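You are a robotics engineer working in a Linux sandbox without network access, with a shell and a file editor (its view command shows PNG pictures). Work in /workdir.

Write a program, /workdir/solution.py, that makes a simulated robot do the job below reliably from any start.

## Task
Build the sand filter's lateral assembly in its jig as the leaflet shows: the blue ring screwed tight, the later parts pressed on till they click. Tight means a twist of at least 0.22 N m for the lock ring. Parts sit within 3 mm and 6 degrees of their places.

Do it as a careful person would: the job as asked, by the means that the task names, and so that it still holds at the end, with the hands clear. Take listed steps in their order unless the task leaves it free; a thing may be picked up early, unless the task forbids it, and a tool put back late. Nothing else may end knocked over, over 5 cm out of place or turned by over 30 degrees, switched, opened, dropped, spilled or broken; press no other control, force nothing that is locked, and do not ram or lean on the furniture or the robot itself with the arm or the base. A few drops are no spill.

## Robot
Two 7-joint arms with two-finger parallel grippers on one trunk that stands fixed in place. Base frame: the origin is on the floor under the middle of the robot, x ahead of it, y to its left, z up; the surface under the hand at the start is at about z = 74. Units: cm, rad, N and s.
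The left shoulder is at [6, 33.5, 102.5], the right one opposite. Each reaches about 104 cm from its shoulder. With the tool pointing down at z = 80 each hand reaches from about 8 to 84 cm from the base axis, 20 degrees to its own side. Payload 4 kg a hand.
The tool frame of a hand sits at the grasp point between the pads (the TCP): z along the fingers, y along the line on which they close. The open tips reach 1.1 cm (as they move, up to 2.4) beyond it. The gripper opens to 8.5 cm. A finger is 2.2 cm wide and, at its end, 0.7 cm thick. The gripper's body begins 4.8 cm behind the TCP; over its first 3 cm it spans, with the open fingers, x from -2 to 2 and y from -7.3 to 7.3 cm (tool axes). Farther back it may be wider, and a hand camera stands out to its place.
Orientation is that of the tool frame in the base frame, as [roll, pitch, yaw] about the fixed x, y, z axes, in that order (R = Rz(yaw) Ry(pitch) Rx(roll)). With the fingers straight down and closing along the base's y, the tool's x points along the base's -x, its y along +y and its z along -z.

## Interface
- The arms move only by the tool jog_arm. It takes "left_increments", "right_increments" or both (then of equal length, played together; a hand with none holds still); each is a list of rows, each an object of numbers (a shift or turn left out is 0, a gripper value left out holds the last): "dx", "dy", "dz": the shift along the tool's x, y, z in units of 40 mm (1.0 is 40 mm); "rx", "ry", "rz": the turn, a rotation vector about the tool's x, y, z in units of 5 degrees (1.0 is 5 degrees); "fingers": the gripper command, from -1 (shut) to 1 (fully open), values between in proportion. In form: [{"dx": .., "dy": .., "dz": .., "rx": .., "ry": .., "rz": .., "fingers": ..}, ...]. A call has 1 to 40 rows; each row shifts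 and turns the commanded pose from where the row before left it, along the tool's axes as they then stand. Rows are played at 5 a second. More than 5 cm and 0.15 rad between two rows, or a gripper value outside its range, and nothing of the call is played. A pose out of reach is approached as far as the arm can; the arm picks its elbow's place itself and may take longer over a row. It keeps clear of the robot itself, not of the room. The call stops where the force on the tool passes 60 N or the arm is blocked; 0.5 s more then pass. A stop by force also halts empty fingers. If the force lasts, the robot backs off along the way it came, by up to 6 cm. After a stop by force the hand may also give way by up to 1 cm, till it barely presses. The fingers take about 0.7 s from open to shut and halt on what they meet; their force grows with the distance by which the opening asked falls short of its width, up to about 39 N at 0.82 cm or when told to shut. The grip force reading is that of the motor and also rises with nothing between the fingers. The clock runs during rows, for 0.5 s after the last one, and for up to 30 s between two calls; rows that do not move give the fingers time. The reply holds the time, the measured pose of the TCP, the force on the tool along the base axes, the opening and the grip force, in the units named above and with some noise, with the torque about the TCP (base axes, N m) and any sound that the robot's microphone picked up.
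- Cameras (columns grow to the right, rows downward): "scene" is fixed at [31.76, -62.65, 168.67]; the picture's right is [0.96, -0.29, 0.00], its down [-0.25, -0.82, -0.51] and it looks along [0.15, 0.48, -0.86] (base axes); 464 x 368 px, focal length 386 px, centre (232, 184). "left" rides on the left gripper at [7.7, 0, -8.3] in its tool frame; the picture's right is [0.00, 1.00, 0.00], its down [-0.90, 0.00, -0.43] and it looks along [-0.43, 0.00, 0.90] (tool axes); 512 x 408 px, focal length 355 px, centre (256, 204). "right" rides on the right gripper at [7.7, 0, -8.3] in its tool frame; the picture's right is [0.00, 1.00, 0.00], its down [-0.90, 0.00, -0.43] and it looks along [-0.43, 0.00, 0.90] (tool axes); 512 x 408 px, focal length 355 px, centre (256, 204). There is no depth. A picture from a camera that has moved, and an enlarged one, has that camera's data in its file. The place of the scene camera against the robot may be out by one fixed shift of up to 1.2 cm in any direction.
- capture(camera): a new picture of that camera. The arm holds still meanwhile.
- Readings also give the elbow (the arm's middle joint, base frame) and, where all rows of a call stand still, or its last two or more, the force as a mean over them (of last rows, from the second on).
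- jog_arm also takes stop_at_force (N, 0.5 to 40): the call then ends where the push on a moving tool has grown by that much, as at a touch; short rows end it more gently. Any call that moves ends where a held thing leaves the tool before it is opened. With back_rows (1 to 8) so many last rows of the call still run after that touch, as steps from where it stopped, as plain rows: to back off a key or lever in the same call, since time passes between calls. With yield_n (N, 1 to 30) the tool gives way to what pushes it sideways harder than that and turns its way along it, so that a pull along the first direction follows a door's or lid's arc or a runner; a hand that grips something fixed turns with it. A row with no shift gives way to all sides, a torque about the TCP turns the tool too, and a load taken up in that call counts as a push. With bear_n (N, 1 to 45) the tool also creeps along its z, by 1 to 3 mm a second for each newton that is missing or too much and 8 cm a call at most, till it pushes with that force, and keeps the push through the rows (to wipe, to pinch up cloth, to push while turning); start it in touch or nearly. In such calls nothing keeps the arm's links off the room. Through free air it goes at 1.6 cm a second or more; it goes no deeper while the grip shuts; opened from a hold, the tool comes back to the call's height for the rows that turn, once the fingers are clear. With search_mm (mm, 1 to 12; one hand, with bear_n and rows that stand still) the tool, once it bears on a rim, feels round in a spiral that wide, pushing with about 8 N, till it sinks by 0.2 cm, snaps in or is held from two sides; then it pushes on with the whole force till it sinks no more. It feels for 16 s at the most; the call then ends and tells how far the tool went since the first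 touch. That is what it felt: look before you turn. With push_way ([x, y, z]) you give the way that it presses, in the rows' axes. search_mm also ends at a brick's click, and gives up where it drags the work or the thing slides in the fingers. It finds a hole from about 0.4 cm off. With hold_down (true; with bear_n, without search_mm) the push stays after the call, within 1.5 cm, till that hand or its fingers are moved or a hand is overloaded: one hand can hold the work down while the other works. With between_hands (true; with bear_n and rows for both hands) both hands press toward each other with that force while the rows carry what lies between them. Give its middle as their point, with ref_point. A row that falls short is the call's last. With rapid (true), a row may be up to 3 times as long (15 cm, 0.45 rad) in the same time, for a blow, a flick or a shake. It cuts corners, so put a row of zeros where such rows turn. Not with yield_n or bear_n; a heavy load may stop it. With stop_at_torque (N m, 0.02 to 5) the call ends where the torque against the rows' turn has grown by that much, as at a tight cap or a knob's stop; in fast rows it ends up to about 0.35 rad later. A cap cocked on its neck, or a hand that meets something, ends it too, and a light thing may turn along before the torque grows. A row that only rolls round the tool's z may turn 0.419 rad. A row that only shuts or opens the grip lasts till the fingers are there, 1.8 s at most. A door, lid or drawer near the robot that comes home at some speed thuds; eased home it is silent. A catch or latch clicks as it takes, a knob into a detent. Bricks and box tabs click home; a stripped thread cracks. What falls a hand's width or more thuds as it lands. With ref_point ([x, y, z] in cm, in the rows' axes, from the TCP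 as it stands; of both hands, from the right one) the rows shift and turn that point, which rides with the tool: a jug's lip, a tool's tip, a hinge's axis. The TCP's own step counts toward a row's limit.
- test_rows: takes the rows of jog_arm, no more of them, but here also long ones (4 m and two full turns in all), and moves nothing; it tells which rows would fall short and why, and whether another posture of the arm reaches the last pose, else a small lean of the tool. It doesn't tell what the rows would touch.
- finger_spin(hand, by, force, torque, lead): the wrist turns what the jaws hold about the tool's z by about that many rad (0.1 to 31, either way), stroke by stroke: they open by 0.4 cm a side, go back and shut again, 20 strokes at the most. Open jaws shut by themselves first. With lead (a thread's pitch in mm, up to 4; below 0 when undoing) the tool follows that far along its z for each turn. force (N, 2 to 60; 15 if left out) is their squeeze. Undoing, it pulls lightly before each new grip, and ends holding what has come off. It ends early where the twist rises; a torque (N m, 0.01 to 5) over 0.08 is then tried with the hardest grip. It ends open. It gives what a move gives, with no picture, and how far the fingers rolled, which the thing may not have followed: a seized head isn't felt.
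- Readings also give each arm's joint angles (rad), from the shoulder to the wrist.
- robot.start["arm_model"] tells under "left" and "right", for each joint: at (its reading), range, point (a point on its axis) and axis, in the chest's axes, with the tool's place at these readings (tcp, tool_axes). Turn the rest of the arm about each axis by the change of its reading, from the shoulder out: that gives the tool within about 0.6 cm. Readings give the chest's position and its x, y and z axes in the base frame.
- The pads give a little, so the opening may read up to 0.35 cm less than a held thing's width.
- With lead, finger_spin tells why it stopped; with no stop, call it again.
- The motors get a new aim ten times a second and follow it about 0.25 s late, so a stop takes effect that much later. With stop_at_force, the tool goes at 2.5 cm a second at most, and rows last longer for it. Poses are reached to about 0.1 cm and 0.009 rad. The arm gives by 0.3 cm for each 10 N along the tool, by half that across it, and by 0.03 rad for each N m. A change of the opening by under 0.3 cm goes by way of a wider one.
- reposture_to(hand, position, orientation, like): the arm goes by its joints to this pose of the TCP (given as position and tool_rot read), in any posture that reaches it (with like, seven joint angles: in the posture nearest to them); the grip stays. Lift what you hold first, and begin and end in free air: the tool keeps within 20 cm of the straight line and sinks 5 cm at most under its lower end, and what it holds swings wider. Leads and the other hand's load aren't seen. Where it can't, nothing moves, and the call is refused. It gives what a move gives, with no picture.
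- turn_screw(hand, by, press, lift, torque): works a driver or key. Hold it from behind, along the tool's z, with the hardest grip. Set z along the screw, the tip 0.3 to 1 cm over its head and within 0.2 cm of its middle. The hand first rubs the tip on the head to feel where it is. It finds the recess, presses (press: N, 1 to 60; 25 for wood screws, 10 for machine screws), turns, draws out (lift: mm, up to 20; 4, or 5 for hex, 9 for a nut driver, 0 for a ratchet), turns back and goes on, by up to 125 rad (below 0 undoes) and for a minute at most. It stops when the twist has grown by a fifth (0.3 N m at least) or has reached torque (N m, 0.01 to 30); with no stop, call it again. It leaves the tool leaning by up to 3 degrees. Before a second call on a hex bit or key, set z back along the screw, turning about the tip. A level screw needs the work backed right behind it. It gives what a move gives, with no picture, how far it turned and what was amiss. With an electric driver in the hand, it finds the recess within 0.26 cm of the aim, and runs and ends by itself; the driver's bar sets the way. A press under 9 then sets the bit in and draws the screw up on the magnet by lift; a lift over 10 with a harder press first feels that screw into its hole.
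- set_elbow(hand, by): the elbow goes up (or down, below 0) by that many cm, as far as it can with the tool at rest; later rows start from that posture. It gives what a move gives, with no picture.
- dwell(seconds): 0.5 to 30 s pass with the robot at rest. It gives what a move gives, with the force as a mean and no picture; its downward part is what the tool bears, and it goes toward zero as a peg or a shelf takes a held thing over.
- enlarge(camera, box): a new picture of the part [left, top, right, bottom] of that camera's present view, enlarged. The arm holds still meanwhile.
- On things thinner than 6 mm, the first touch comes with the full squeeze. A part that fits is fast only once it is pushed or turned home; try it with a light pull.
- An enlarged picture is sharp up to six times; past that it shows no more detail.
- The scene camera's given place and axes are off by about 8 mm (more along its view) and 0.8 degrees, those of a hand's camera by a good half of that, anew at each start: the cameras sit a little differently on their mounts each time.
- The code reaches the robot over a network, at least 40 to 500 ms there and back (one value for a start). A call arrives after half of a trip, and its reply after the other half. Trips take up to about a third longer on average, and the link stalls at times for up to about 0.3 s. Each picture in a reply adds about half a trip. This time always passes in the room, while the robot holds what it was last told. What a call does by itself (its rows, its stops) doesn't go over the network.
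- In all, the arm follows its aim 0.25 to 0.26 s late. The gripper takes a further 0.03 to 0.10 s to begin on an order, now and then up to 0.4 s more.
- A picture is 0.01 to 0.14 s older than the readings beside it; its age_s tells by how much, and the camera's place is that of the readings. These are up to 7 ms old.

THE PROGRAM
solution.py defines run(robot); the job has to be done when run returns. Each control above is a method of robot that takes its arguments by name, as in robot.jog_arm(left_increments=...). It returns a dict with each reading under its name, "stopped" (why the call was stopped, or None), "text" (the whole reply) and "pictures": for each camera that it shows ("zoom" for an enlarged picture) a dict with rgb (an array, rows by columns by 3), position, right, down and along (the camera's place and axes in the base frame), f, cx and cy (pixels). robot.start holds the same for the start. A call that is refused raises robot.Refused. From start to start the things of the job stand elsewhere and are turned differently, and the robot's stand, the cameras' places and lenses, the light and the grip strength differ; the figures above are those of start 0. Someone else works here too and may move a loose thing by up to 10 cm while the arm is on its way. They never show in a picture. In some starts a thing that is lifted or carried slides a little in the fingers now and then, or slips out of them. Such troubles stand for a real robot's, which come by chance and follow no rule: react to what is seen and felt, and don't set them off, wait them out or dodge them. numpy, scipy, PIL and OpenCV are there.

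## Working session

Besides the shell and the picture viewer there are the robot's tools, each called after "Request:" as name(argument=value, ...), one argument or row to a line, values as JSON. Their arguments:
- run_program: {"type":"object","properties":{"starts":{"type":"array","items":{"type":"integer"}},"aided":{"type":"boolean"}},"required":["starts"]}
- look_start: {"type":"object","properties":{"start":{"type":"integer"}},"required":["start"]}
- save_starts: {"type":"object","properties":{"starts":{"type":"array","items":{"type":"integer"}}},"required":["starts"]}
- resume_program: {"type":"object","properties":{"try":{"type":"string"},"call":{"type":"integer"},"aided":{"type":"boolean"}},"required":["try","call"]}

Start 0 reads:
clock: 0.0
left_position: [43.04, 16.15, 106.49]
left_tool_rot: [-3.141, 0.0, -3.142]
left_wrist_force: [0.2, 0.5, 0.0]
left_torque: [-0.02, 0.0, -0.03]
left_gripper_width: 8.5
left_grasp_force: 0.0
left_joint angles: [0.045, 0.276, -0.504, 1.511, 0.134, 1.389, 2.583]
left_elbow: [16.97, 33.01, 143.14]
right_position: [43.23, -15.68, 106.55]
right_tool_rot: [3.142, 0.0, -3.142]
right_wrist_force: [-0.3, -0.3, 0.1]
right_torque: [0.01, -0.01, -0.01]
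right_gripper_width: 8.52
right_grasp_force: 0.1
right_joint angles: [-0.124, 0.333, -0.778, 1.494, 0.236, 1.41, 2.478]
right_elbow: [19.35, -35.32, 142.4]
chest position: [-0.0, 0.01, 102.48]
chest axes: [[1.0, 0.0004, 0.0], [-0.0004, 1.0, 0.0], [0.0, 0.0, 1.0]]
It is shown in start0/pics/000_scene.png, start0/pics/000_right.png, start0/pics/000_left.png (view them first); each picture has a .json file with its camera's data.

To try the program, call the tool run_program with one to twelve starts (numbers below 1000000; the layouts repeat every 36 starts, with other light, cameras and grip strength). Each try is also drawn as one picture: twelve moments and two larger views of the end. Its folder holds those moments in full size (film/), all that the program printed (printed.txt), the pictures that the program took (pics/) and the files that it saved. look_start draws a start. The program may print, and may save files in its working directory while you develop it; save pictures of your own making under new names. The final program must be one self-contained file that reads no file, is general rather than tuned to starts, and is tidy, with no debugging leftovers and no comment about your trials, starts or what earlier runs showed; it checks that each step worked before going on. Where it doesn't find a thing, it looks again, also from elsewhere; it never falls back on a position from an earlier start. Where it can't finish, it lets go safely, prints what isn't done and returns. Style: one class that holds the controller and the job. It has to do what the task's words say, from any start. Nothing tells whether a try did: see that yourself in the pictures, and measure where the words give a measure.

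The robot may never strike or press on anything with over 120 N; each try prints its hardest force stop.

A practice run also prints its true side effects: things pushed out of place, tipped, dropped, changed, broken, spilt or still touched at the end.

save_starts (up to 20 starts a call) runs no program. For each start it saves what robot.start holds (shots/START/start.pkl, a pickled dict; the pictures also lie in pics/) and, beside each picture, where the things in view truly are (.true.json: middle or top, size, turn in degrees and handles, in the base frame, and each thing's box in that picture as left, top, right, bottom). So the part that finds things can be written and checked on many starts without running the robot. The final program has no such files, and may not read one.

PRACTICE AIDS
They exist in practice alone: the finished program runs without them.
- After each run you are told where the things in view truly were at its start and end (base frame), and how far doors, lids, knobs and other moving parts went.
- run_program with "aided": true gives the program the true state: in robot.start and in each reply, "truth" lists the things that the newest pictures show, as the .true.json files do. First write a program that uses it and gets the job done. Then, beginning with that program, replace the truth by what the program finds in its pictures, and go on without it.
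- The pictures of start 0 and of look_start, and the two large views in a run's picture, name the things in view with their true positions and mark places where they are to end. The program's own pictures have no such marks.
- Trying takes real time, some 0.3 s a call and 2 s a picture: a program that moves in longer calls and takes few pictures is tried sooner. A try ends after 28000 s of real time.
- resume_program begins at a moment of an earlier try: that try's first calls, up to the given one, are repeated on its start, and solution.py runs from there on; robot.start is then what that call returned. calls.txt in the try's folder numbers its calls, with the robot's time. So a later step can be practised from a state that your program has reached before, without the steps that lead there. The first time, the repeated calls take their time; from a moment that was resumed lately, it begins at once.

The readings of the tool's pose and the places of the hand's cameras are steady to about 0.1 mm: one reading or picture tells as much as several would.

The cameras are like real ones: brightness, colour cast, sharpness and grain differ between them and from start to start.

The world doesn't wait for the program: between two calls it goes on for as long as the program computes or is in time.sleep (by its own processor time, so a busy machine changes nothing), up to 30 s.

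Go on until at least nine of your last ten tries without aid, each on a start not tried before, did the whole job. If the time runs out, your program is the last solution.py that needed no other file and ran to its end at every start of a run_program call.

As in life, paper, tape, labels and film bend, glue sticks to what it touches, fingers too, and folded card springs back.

```bash
cd /workdir && ls -laR . | head -50 && cat start0/pics/*.json
```

```text
.:
total 16
drwxr-xr-x  4 agent agent 4096 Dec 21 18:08 .
drwxr-xr-x 22 root  root  4096 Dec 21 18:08 ..
drwxr-xr-x  2 agent agent 4096 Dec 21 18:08 pics
drwxr-xr-x  3 agent agent 4096 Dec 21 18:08 start0

./pics:
total 8
drwxr-xr-x 2 agent agent 4096 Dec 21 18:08 .
drwxr-xr-x 4 agent agent 4096 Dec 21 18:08 ..

./start0:
total 12
drwxr-xr-x 3 agent agent 4096 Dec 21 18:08 .
drwxr-xr-x 4 agent agent 4096 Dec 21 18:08 ..
drwxr-xr-x 2 agent agent 4096 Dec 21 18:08 pics

./start0/pics:
total 836
drwxr-xr-x 2 agent agent   4096 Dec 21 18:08 .
drwxr-xr-x 3 agent agent   4096 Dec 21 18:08 ..
-rw-r--r-- 1 agent agent    194 Jan  1  1970 000_left.json
-rw-r--r-- 1 agent agent 289398 Jan  1  1970 000_left.png
-rw-r--r-- 1 agent agent    193 Jan  1  1970 000_right.json
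-rw-r--r-- 1 agent agent 279553 Jan  1  1970 000_right.png
-rw-r--r-- 1 agent agent    195 Jan  1  1970 000_scene.json
-rw-r--r-- 1 agent agent 259549 Jan  1  1970 000_scene.png
{"position": [35.39, 16.12, 114.81], "right": [-0.0004, 1.0, -0.0001], "down": [0.9023, 0.0005, 0.4311], "along": [0.4311, 0.0002, -0.9023], "f": 355.2, "cx": 256.0, "cy": 204.0, "age_s": 0.047}{"position": [35.57, -15.73, 114.89], "right": [-0.0003, 1.0, 0.0005], "down": [0.9022, 0.0001, 0.4315], "along": [0.4315, 0.0006, -0.9022], "f": 355.2, "cx": 256.0, "cy": 204.0, "age_s": 0.03}{"position": [31.76, -62.65, 168.67], "right": [0.956, -0.2935, 0.0], "down": [-0.253, -0.8242, -0.5066], "along": [0.1487, 0.4843, -0.8622], "f": 385.6, "cx": 232.0, "cy": 184.0, "age_s": 0.095}
```

View /workdir/start0/pics/000_scene.png

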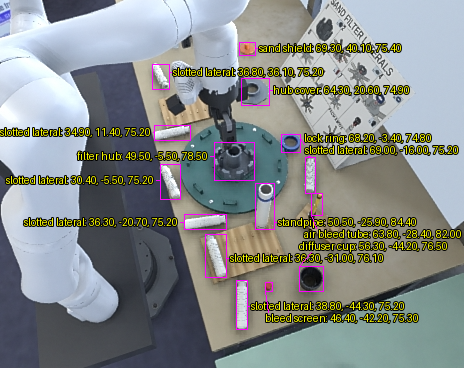

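View /workdir/start0/pics/000_right.png

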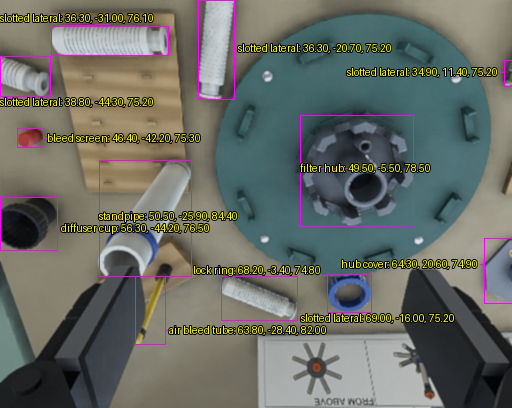

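View /workdir/start0/pics/000_left.png

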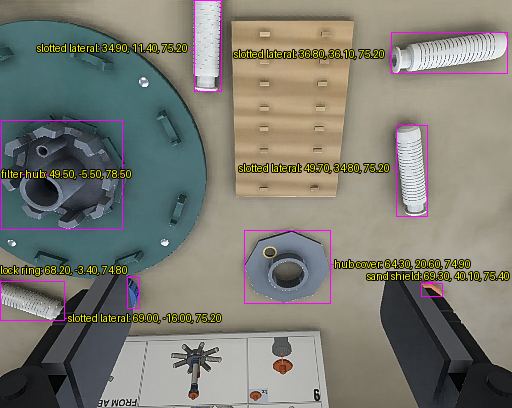

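Request:
save_starts(
  starts=[0,1,2,3,4,5,6,7,8,9,10,11,12,13,14,15,16,17,18,19],
)

```text
shots/0: start.pkl, pics/000_scene.true.json, pics/000_right.true.json, pics/000_left.true.json
shots/1: start.pkl, pics/000_scene.true.json, pics/000_right.true.json, pics/000_left.true.json
shots/2: start.pkl, pics/000_scene.true.json, pics/000_right.true.json, pics/000_left.true.json
shots/3: start.pkl, pics/000_scene.true.json, pics/000_right.true.json, pics/000_left.true.json
shots/4: start.pkl, pics/000_scene.true.json, pics/000_right.true.json, pics/000_left.true.json
shots/5: start.pkl, pics/000_scene.true.json, pics/000_right.true.json, pics/000_left.true.json
shots/6: start.pkl, pics/000_scene.true.json, pics/000_right.true.json, pics/000_left.true.json
shots/7: start.pkl, pics/000_scene.true.json, pics/000_right.true.json, pics/000_left.true.json
shots/8: start.pkl, pics/000_scene.true.json, pics/000_right.true.json, pics/000_left.true.json
shots/9: start.pkl, pics/000_scene.true.json, pics/000_right.true.json, pics/000_left.true.json
shots/10: start.pkl, pics/000_scene.true.json, pics/000_right.true.json, pics/000_left.true.json
shots/11: start.pkl, pics/000_scene.true.json, pics/000_right.true.json, pics/000_left.true.json
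shots/12: start.pkl, pics/000_scene.true.json, pics/000_right.true.json, pics/000_left.true.json
shots/13: start.pkl, pics/000_scene.true.json, pics/000_right.true.json, pics/000_left.true.json
shots/14: start.pkl, pics/000_scene.true.json, pics/000_right.true.json, pics/000_left.true.json
shots/15: start.pkl, pics/000_scene.true.json, pics/000_right.true.json, pics/000_left.true.json
shots/16: start.pkl, pics/000_scene.true.json, pics/000_right.true.json, pics/000_left.true.json
shots/17: start.pkl, pics/000_scene.true.json, pics/000_right.true.json, pics/000_left.true.json
shots/18: start.pkl, pics/000_scene.true.json, pics/000_right.true.json, pics/000_left.true.json
shots/19: start.pkl, pics/000_scene.true.json, pics/000_right.true.json, pics/000_left.true.json
```

```bash
cd /workdir && cat > solution.py <<'EOF'
import numpy as np
from PIL import Image
def run(robot):
    print(robot.start.keys())
    for k,v in robot.start.items():
        if k!='pictures': print(k, v)
    r=robot.enlarge(camera='scene', box=[270,0,430,170])
    print(r['text'])
    r=robot.enlarge(camera='scene', box=[290,0,370,80])
    r=robot.enlarge(camera='scene', box=[340,50,420,130])
    r=robot.enlarge(camera='right', box=[290,105,420,235])
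    r=robot.enlarge(camera='left', box=[235,215,340,315])
    r=robot.enlarge(camera='left', box=[385,10,512,100])
    r=robot.enlarge(camera='right', box=[90,150,220,350])
    r=robot.enlarge(camera='right', box=[0,110,110,260])
    r=robot.enlarge(camera='right', box=[310,255,390,325])
EOF
nproc; free -g; python3 -c "import cv2, scipy, numpy; print(cv2.__version__, scipy.__version__, numpy.__version__)"; python3 --version; pip list 2>/dev/null
```

```text
2
               total        used        free      shared  buff/cache   available
Mem:               3           0           3           0           0           3
Swap:              0           0           0
4.12.0 1.16.1 2.3.5
Python 3.13.15
```

Request:
run_program(
  starts=[0],
  aided=true,
)

```text
start 0: the program ran to its end; ended at 1 s after 9 calls; force stops 0; side effects: none; picture: runs/002_start0/film.png
truly, at the start (base frame, cm): slotted lateral middle [36.8, 36.1, 75.2], turned 98.0 degrees; slotted lateral middle [30.4, -5.5, 75.2], turned -83.0 degrees; slotted lateral middle [34.9, 11.4, 75.2], turned 176.0 degrees; slotted lateral middle [49.7, 34.8, 75.2], turned -164.0 degrees; slotted lateral middle [36.3, -31.0, 76.1], turned -90.0 degrees; slotted lateral middle [36.3, -20.7, 75.2], turned 171.0 degrees; slotted lateral middle [69.0, -16.0, 75.2], turned -115.0 degrees; slotted lateral middle [38.8, -44.3, 75.2], turned -109.0 degrees; hub cover middle [64.3, 20.6, 74.9], turned -49.0 degrees; lock ring middle [68.2, -3.4, 74.8], turned -27.0 degrees; standpipe middle [50.5, -25.9, 84.4], turned 6.0 degrees; air bleed tube middle [63.8, -28.4, 82.0], turned -58.0 degrees; bleed screen middle [46.4, -42.2, 75.3], turned 30.0 degrees; diffuser cup middle [56.3,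 -44.2, 76.5], turned 174.0 degrees; sand shield middle [69.3, 40.1, 75.4], turned -133.0 degrees; filter hub middle [49.5, -5.5, 78.5], turned -90.0 degrees
truly, at the end (base frame, cm): slotted lateral middle [36.8, 36.1, 75.2], turned 98.0 degrees; slotted lateral middle [30.4, -5.5, 75.2], turned -83.0 degrees; slotted lateral middle [34.9, 11.4, 75.2], turned 176.0 degrees; slotted lateral middle [49.7, 34.8, 75.2], turned -164.0 degrees; slotted lateral middle [36.3, -31.0, 76.1], turned -90.0 degrees; slotted lateral middle [36.3, -20.7, 75.2], turned 171.0 degrees; slotted lateral middle [69.0, -16.0, 75.2], turned -115.0 degrees; slotted lateral middle [38.8, -44.3, 75.2], turned -109.0 degrees; hub cover middle [64.3, 20.6, 74.9], turned -49.0 degrees; lock ring middle [68.2, -3.4, 74.8], turned -27.0 degrees; standpipe middle [50.5, -25.9, 84.4], turned 6.0 degrees; air bleed tube middle [63.8, -28.4, 82.0], turned -58.0 degrees; bleed screen middle [46.4, -42.2, 75.3], turned 30.0 degrees; diffuser cup middle [56.3, -44.2, 76.5], turned 174.0 degrees; sand shield middle [69.3, 40.1, 75.4], turned -133.0 degrees; filter hub middle [49.5, -5.5, 78.5], turned -90.0 degrees
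4, 74.8], 'size': [5.8, 5.8, 1.6], 'yaw': -27.0, 'tilt': 0, 'foot_top_z': [74.0, 75.6]}, {'name': 'standpipe', 'centre': [50.5, -25.9, 84.4], 'size': [3.8, 3.8, 19.0], 'yaw': 6.0, 'tilt': 0, 'foot_top_z': [74.9, 93.9]}, {'name': 'air bleed tube', 'centre': [63.8, -28.4, 82.0], 'size': [1.2, 1.2, 12.5], 'yaw': -58.0, 'tilt': 0, 'foot_top_z': [75.8, 88.3]}, {'name': 'bleed screen', 'centre': [46.4, -42.2, 75.3], 'size': [1.6, 1.6, 2.6], 'yaw': 30.0, 'tilt': 0, 'foot_top_z': [74.0, 76.6]}, {'name': 'diffuser cup', 'centre': [56.3, -44.2, 76.5], 'size': [5.6, 5.6, 5.0], 'yaw': 174.0, 'tilt': 0, 'foot_top_z': [74.0, 79.0]}, {'name': 'sand shield', 'centre': [69.3, 40.1, 75.4], 'size': [5.6, 5.6, 2.8], 'yaw': -133.0, 'tilt': 0, 'foot_top_z': [74.0, 76.8]}, {'name': 'filter hub', 'centre': [49.5, -5.5, 78.5], 'size': [11.9, 11.9, 6.6], 'yaw': -90.0, 'tilt': 0, 'foot_top_z': [75.2, 81.8]}]
arm_model {'left': {'at': [0.04555, 0.27524, -0.50423, 1.51198, 0.13369, 1.38858, 2.58326], 'range': [[-3.05433, 3.05433], [-2.19911, 2.19911], [-3.05433, 3.05433], [0.03491, 2.53073], [-3.05433, 3.05433], [-2.04204, 2.04204], [-3.05433, 3.05433]], 'point': [[6.0, 33.0, -12.84], [6.02, 33.54, 0.0], [11.77, 33.91, 20.25], [17.16, 33.11, 40.58], [34.23, 21.71, 36.89], [43.05, 16.18, 34.97], [43.05, 16.16, 18.22]], 'axis': [[0.0, 0.0, -1.0], [0.0455, 0.999, 0.0], [0.2716, -0.0124, 0.9623], [0.5043, 0.8535, -0.1313], [0.8343, -0.5208, -0.181], [0.5295, 0.8483, -0.0002], [0.0001, -0.0002, -1.0]], 'slides': [False, False, False, False, False, False, False], 'tcp': [43.05, 16.16, 4.02], 'tool_axes': [[-1.0, -0.0003, -0.0001], [-0.0003, 1.0, -0.0003], [0.0001, -0.0002, -1.0]]}, 'right': {'at': [-0.12444, 0.33336, -0.77859, 1.494, 0.23492, 1.41005, 2.47802], 'range': [[-3.05433, 3.05433], [-2.19911, 2.19911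], [-3.05433, 3.05433], [0.03491, 2.53073], [-3.05433, 3.05433], [-2.04204, 2.04204], [-3.05433, 3.05433]], 'point': [[6.0, -33.0, -12.84], [5.93, -33.53, 0.0], [12.68, -35.02, 19.88], [19.15, -35.37, 39.91], [34.99, -22.19, 36.72], [43.22, -15.73, 35.03], [43.21, -15.71, 18.29]], 'axis': [[0.0, 0.0, 1.0], [0.1241, 0.9923, 0.0], [-0.3247, 0.0406, -0.945], [-0.5701, 0.7888, 0.2298], [-0.7774, -0.6084, 0.1597], [-0.6163, 0.7875, -0.0001], [-0.0003, -0.0001, 1.0]], 'slides': [False, False, False, False, False, False, False], 'tcp': [43.21, -15.71, 4.08], 'tool_axes': [[-1.0, -0.0004, -0.0003], [-0.0004, 1.0, 0.0001], [0.0003, 0.0001, -1.0]]}}
2.16 times; it has an f, cx and cy of its own
```

```bash
cd /workdir && ls -R runs | head -60; cat runs/002_start0/printed.txt | cut -c1-3500; cat shots/0/pics/000_scene.true.json | head -c 3000
```

```text
runs:
002_start0

runs/002_start0:
calls.txt
film
film.png
pics
printed.txt
solution.py

runs/002_start0/film:
00_0s.png
01_0s.png
02_0s.png
03_0s.png
04_0s.png
05_0s.png
06_1s.png
07_1s.png
08_1s.png
09_1s.png
10_1s.png
11_1s.png

runs/002_start0/pics:
000_left.json
000_left.png
000_right.json
000_right.png
000_scene.json
000_scene.png
001_zoom.json
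001_zoom.png
002_zoom.json
002_zoom.png
003_zoom.json
003_zoom.png
004_zoom.json
004_zoom.png
005_zoom.json
005_zoom.png
006_zoom.json
006_zoom.png
007_zoom.json
007_zoom.png
008_zoom.json
008_zoom.png
009_zoom.json
009_zoom.png
dict_keys(['stopped', 'text', 'clock', 'left_position', 'left_tool_rot', 'left_wrist_force', 'left_torque', 'left_gripper_width', 'left_grasp_force', 'left_joint angles', 'left_elbow', 'right_position', 'right_tool_rot', 'right_wrist_force', 'right_torque', 'right_gripper_width', 'right_grasp_force', 'right_joint angles', 'right_elbow', 'chest position', 'chest axes', 'truth', 'pictures', 'arm_model'])
stopped None
text clock: 0.0
left_position: [43.04, 16.15, 106.49]
left_tool_rot: [-3.141, 0.0, -3.142]
left_wrist_force: [0.2, 0.5, 0.0]
left_torque: [-0.02, 0.0, -0.03]
left_gripper_width: 8.5
left_grasp_force: 0.0
left_joint angles: [0.045, 0.276, -0.504, 1.511, 0.134, 1.389, 2.583]
left_elbow: [16.97, 33.01, 143.14]
right_position: [43.23, -15.68, 106.55]
right_tool_rot: [3.142, 0.0, -3.142]
right_wrist_force: [-0.3, -0.3, 0.1]
right_torque: [0.01, -0.01, -0.01]
right_gripper_width: 8.52
right_grasp_force: 0.1
right_joint angles: [-0.124, 0.333, -0.778, 1.494, 0.236, 1.41, 2.478]
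right_elbow: [19.35, -35.32, 142.4]
chest position: [-0.0, 0.01, 102.48]
chest axes: [[1.0, 0.0004, 0.0], [-0.0004, 1.0, 0.0], [0.0, 0.0, 1.0]]
clock 0.0
left_position [43.04, 16.15, 106.49]
left_tool_rot [-3.141, 0.0, -3.142]
left_wrist_force [0.2, 0.5, 0.0]
left_torque [-0.02, 0.0, -0.03]
left_gripper_width 8.5
left_grasp_force 0.0
left_joint angles [0.045, 0.276, -0.504, 1.511, 0.134, 1.389, 2.583]
left_elbow [16.97, 33.01, 143.14]
right_position [43.23, -15.68, 106.55]
right_tool_rot [3.142, 0.0, -3.142]
right_wrist_force [-0.3, -0.3, 0.1]
right_torque [0.01, -0.01, -0.01]
right_gripper_width 8.52
right_grasp_force 0.1
right_joint angles [-0.124, 0.333, -0.778, 1.494, 0.236, 1.41, 2.478]
right_elbow [19.35, -35.32, 142.4]
chest position [-0.0, 0.01, 102.48]
chest axes [[1.0, 0.0004, 0.0], [-0.0004, 1.0, 0.0], [0.0, 0.0, 1.0]]
truth [{'name': 'slotted lateral', 'centre': [36.8, 36.1, 75.2], 'size': [10.9, 2.6, 2.6], 'yaw': 98.0, 'tilt': 1, 'foot_top_z': [73.9, 76.6]}, {'name': 'slotted lateral', 'centre': [30.4, -5.5, 75.2], 'size': [10.9, 2.6, 2.6], 'yaw': -83.0, 'tilt': 144, 'foot_top_z': [73.4, 77.1]}, {'name': 'slotted lateral', 'centre': [34.9, 11.4, 75.2], 'size': [10.9, 2.6, 2.6], 'yaw': 176.0, 'tilt': 1, 'foot_top_z': [73.9, 76.6]}, {'name': 'slotted lateral', 'centre': [49.7, 34.8, 75.2], 'size': [10.9, 2.6, 2.6], 'yaw': -164.0, 'tilt': 1, 'foot_top_z': [73.9, 76.6]}, {'name': 'slotted lateral', 'centre': [36.3, -31.0, 76.1], 'size': [10.9, 2.6, 2.6], 'yaw': -90.0, 'tilt': 1, 'foot_top_z': [74.8, 77.5]}, {'name': 'slotted lateral', 'centre': [36.3, -20.7, 75.2], 'size': [10.9, 2.6, 2.6], 'yaw': 171.0, 'tilt': 1, 'foot_top_z': [73.9, 76.6]}, {'name': 'slotted lateral', 'centre': [69.0, -16.0, 75.2], 'size': [10.9, 2.6, 2.6], 'yaw': -115.0, 'tilt': 1, 'foot_top_z':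 [73.9, 76.6]}, {'name': 'slotted lateral', 'centre': [38.8, -44.3, 75.2], 'size': [10.9, 2.6, 2.6], 'yaw': -109.0, 'tilt': 1, 'foot_top_z': [73.9, 76.6]}, {'name': 'hub cover', 'centre': [64.3, 20.6, 74.9], 'size': [11.9, 11.9, 1.8], 'yaw': -49.0, 'tilt': 0, 'foot_top_z': [74.0, 75.8]}, {'name': 'lock ring', 'centre': [68.2, -3.4, 74.8], 'size': [5.8, 5.8, 1.6], 'yaw': -27.0, 'tilt': 0, 'foot_top_z': [74.0, 75.6]}, {'name': 'standpipe', 'centre': [50.5, -25.9, 84.4], 'size': [3.8, 3.8, 19.0], 'yaw': 6.0, 'tilt': 0, 'foot_top_z': [74.9, 93.9]}, {'name': 'air bleed tube', 'centre': [63.8, -28.4, 82.0], 'size': [1.2, 1.2, 12.5], 'yaw': -58.0, 'tilt': 0, 'foot_top_z': [75.8, 88.3]}, {'name': 'bleed screen', 'centre': [46.4, -42.2, 75.3], 'size': [1.6, 1.6, 2.6], 'yaw': 30.0, 'tilt': 0, 'foot_top_z': [74.0, 76.6]}, {'name': 'diffuser cup', 'centre': [56.3, -44.2, 76.5], 'size': [5.6, 5.6, 5.0], 'yaw': 174.0, 'tilt': 0, 'foot_top_z': [74.0, 79.0]}, {'name': 'sand shield', 'centre': [69.3, 40.1, 75.4], 'size': [5.6, 5.6, 2.8], 'yaw': -133.0, 'tilt': 0, 'foot_top_z': [74.0, 76.8]}, {'name': 'filter hub', 'centre': [49.5, -5.5, 78.5], 'size': [11.9, 11.9, 6.6], 'yaw': -90.0, 'tilt': 0, 'foot_top_z': [75.2, 81.8]}]
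arm_model {'left': {'at': [0.04555, 0.27524, -0.50423, 1.51198, 0.13369, 1.38858, 2.58326], 'range': [[-3.05433, 3.05433], [-2.19911, 2.19911], [-3.05433, 3.05433], [0.03491, 2.53073], [-3.05433, 3.05433], [-2.04204, 2.04204], [-3.05433, 3.05433]], 'point': [[6.0, 33.0, -12.84], [6.02, 33.54, 0.0], [11.77, 33.91, 20.25], [17.16, 33.11, 40.58], [34.23, 21.71, 36.89], [43.05, 16.18, 34.97], [43.05, 16.16, 18.22]], 'axis': [[0.0, 0.0, -1.0], [0.0455, 0.999, 0.0], [0.2716, -0.0124, 0.9623], [0.5043, 0.8535, -0.1313], [0.8343, -0.5208, -0.181], [0.5295, 0.8483, -0.0002], [0.0001, -0.0002, -1.0]], 'slides': [False, False, False, False, False, False, False], 'tcp': [43.05, 16.16, 4.02], 'tool_axes': [[-1.0, -0.0003, -0.0001], [-0.0003, 1.0, -0.0003], [0.0001, -0.0002, -1.0]]}, 'right': {'at': [-0.12444, 0.33336, -0.77859, 1.494, 0.23492, 1.41005, 2.47802], 'range': [[-3.05433, 3.05433], [-2.19911, 2.19911], [-3.05433, 3.05433], [0.03491, 2.53073], [-3.05433, 3.05433], [-2.04204, 2.04204], [-3.05433, 3.05433]], 'point': [[6.0, -33.0, -12.84], [5.93, -33.53, 0.0], [12.68, -35.02, 19.88], [19.15, -35.37, 39.91], [34.99, -22.19, 36.72], [43.22, -15.73, 35.03], [43.21, -15.71, 18.29]], 'axis': [[0.0, 0.0, 1.0], [0.1241, 0.9923, 0.0], [-0.3247, 0.0406, -0.945], [-0.5701, 0.7888, 0.2298], [-0.7774, -0.6084, 0.1597], [-0.6163, 0.7875, -0.0001], [-0.0003, -0.0001, 1.0]], 'slides': [False, False, False, False, False, False, False], 'tcp': [43.21, -15.71, 4.08], 'tool_axes': [[-1.0, -0.0004, -0.0003], [-0.0004, 1.0, 0.0001], [0.0003, 0.0001, -1.0]]}}
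2.16 times; it has an f, cx and cy of its own
{"time_s": 0.0, "things": [{"name": "slotted lateral", "centre": [36.8, 36.1, 75.2], "size": [10.9, 2.6, 2.6], "yaw": 98.0, "tilt": 1, "foot_top_z": [73.9, 76.6], "box": [152, 64, 169, 89]}, {"name": "slotted lateral", "centre": [30.4, -5.5, 75.2], "size": [10.9, 2.6, 2.6], "yaw": -83.0, "tilt": 144, "foot_top_z": [73.4, 77.1], "box": [160, 164, 180, 199]}, {"name": "slotted lateral", "centre": [34.9, 11.4, 75.2], "size": [10.9, 2.6, 2.6], "yaw": 176.0, "tilt": 1, "foot_top_z": [73.9, 76.6], "box": [154, 125, 190, 140]}, {"name": "slotted lateral", "centre": [49.7, 34.8, 75.2], "size": [10.9, 2.6, 2.6], "yaw": -164.0, "tilt": 1, "foot_top_z": [73.9, 76.6]}, {"name": "slotted lateral", "centre": [36.3, -31.0, 76.1], "size": [10.9, 2.6, 2.6], "yaw": -90.0, "tilt": 1, "foot_top_z": [74.8, 77.5], "box": [205, 234, 226, 277]}, {"name": "slotted lateral", "centre": [36.3, -20.7, 75.2], "size": [10.9, 2.6, 2.6], "yaw": 171.0, "tilt": 1, "foot_top_z": [73.9, 76.6], "box": [184, 214, 226, 229]}, {"name": "slotted lateral", "centre": [69.0, -16.0, 75.2], "size": [10.9, 2.6, 2.6], "yaw": -115.0, "tilt": 1, "foot_top_z": [73.9, 76.6], "box": [305, 157, 315, 193]}, {"name": "slotted lateral", "centre": [38.8, -44.3, 75.2], "size": [10.9, 2.6, 2.6], "yaw": -109.0, "tilt": 1, "foot_top_z": [73.9, 76.6], "box": [236, 280, 247, 329]}, {"name": "hub cover", "centre": [64.3, 20.6, 74.9], "size": [11.9, 11.9, 1.8], "yaw": -49.0, "tilt": 0, "foot_top_z": [74.0, 75.8], "box": [241, 78, 269, 105]}, {"name": "lock ring", "centre": [68.2, -3.4, 74.8], "size": [5.8, 5.8, 1.6], "yaw": -27.0, "tilt": 0, "foot_top_z": [74.0, 75.6], "box": [281, 134, 300, 152]}, {"name": "standpipe", "centre": [50.5, -25.9, 84.4], "size": [3.8, 3.8, 19.0], "yaw": 6.0, "tilt":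 0, "foot_top_z": [74.9, 93.9], "box": [255, 183, 274, 229]}, {"name": "air bleed tube", "centre": [63.8, -28.4, 82.0], "size": [1.2, 1.2, 12.5], "yaw": -58.0, "tilt": 0, "foot_top_z": [75.8, 88.3], "box": [311, 193, 322, 215]}, {"name": "bleed screen", "centre": [46.4, -42.2, 75.3], "size": [1.6, 1.6, 2.6], "yaw": 30.0, "tilt": 0, "foot_top_z": [74.0, 76.6], "box": [265, 282, 272, 291]}, {"name": "diffuser cup", "centre": [56.3, -44.2, 76.5], "size": [5.6, 5.6, 5.0], "yaw": 174.0, "tilt": 0, "foot_top_z": [74.0, 79.0], "box": [299, 266, 323, 291]}, {"name": "sand shield", "centre": [69.3, 40.1, 75.4], "size": [5.6, 5.6, 2.8], "yaw": -133.0, "tilt": 0, "foot_top_z": [74.0, 76.8], "box": [239, 42, 255, 55]}, {"name": "filter hub", "centre": [49.5, -5.5, 78.5], "size": [11.9, 11.9, 6.6], "yaw": -90.0, "tilt": 0, "foot_top_z": [75.2, 81.8], "box": [214, 142, 254, 180]}]}
```

View /workdir/runs/002_start0/pics/001_zoom.png

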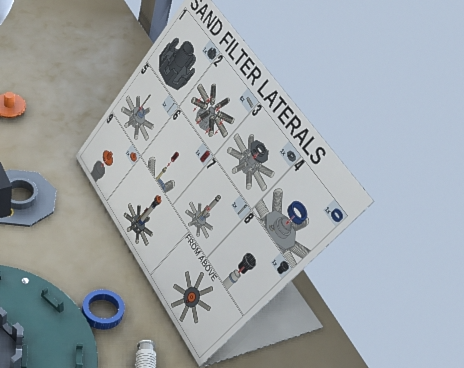

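View /workdir/runs/002_start0/pics/004_zoom.png

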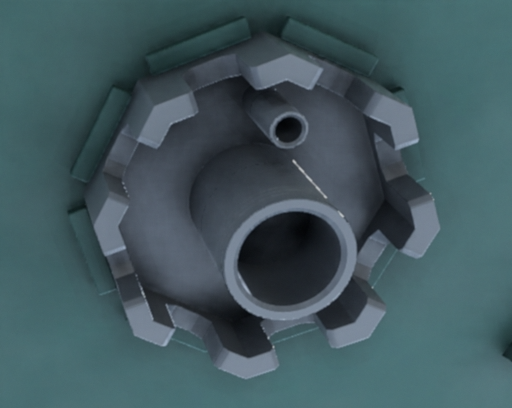

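View /workdir/runs/002_start0/film.png

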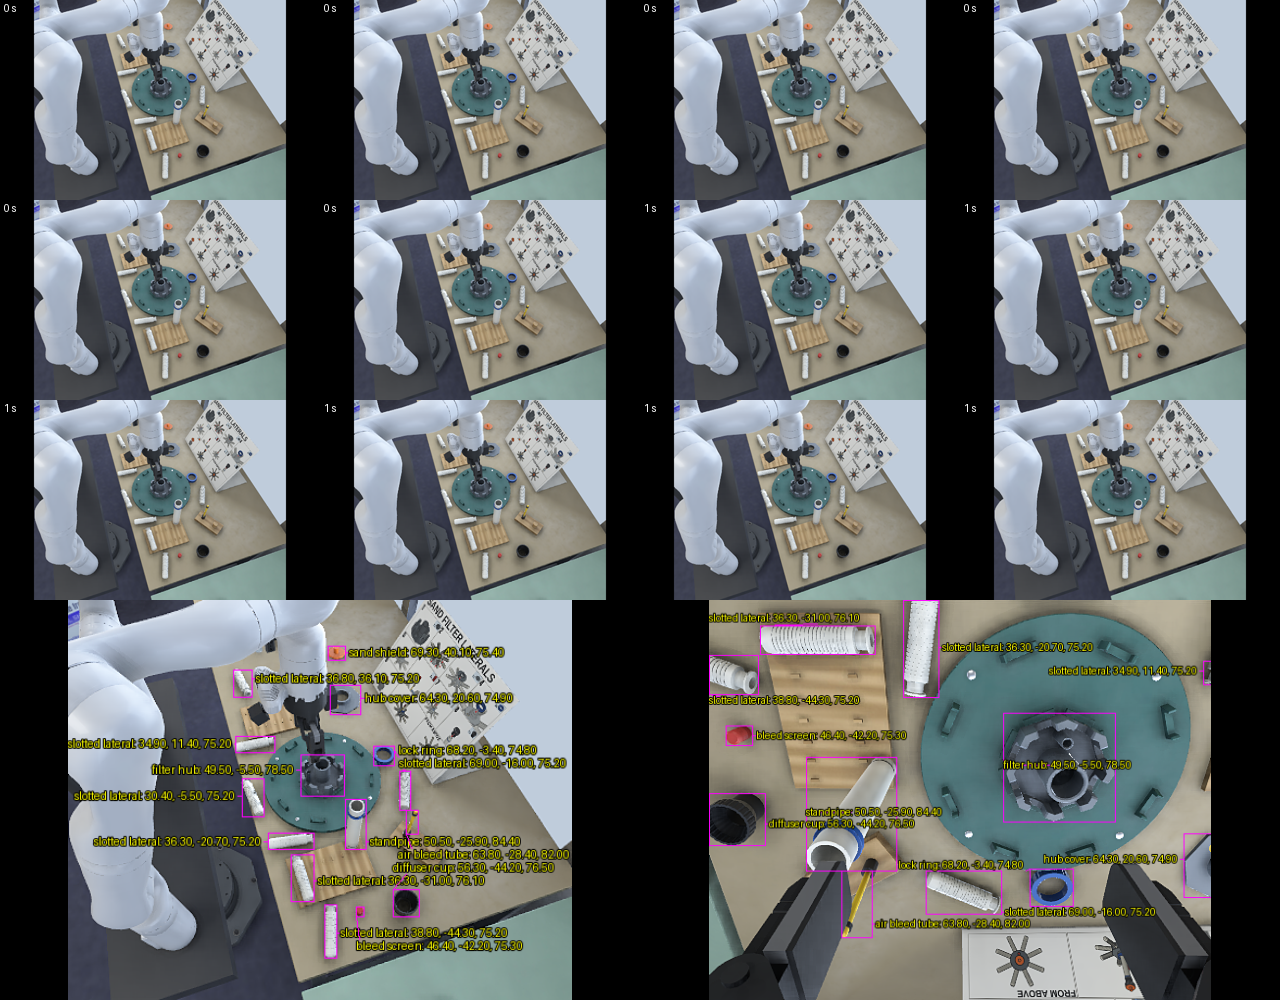

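```bash
cd /workdir && cat > mont.py <<'EOF'
import sys
from PIL import Image, ImageDraw
def mont(files,out,cols=3,scale=1.0,label=True):
    ims=[Image.open(f).convert('RGB') for f in files]
    w=int(max(i.width for i in ims)*scale);h=int(max(i.height for i in ims)*scale)
    rows=(len(ims)+cols-1)//cols
    M=Image.new('RGB',(w*cols,h*rows))
    for k,i in enumerate(ims):
        i=i.resize((int(i.width*scale),int(i.height*scale)),Image.LANCZOS)
        if label: ImageDraw.Draw(i).text((3,3),files[k].replace('pics/','')[-32:],fill=(255,255,0))
        M.paste(i,((k%cols)*w,(k//cols)*h))
    M.save(out)
if __name__=='__main__':
    mont(sys.argv[4:],sys.argv[1],int(sys.argv[2]),float(sys.argv[3]))
EOF
mkdir -p v; python3 mont.py v/a.png 3 1 runs/002_start0/pics/00{5,6,7,8,9,2}_zoom.png; python3 mont.py v/b.png 4 1 shots/{1,2,3,4,5,6,7,8,9,10,11,12}/pics/000_scene.png
```

```text
(no output)
```

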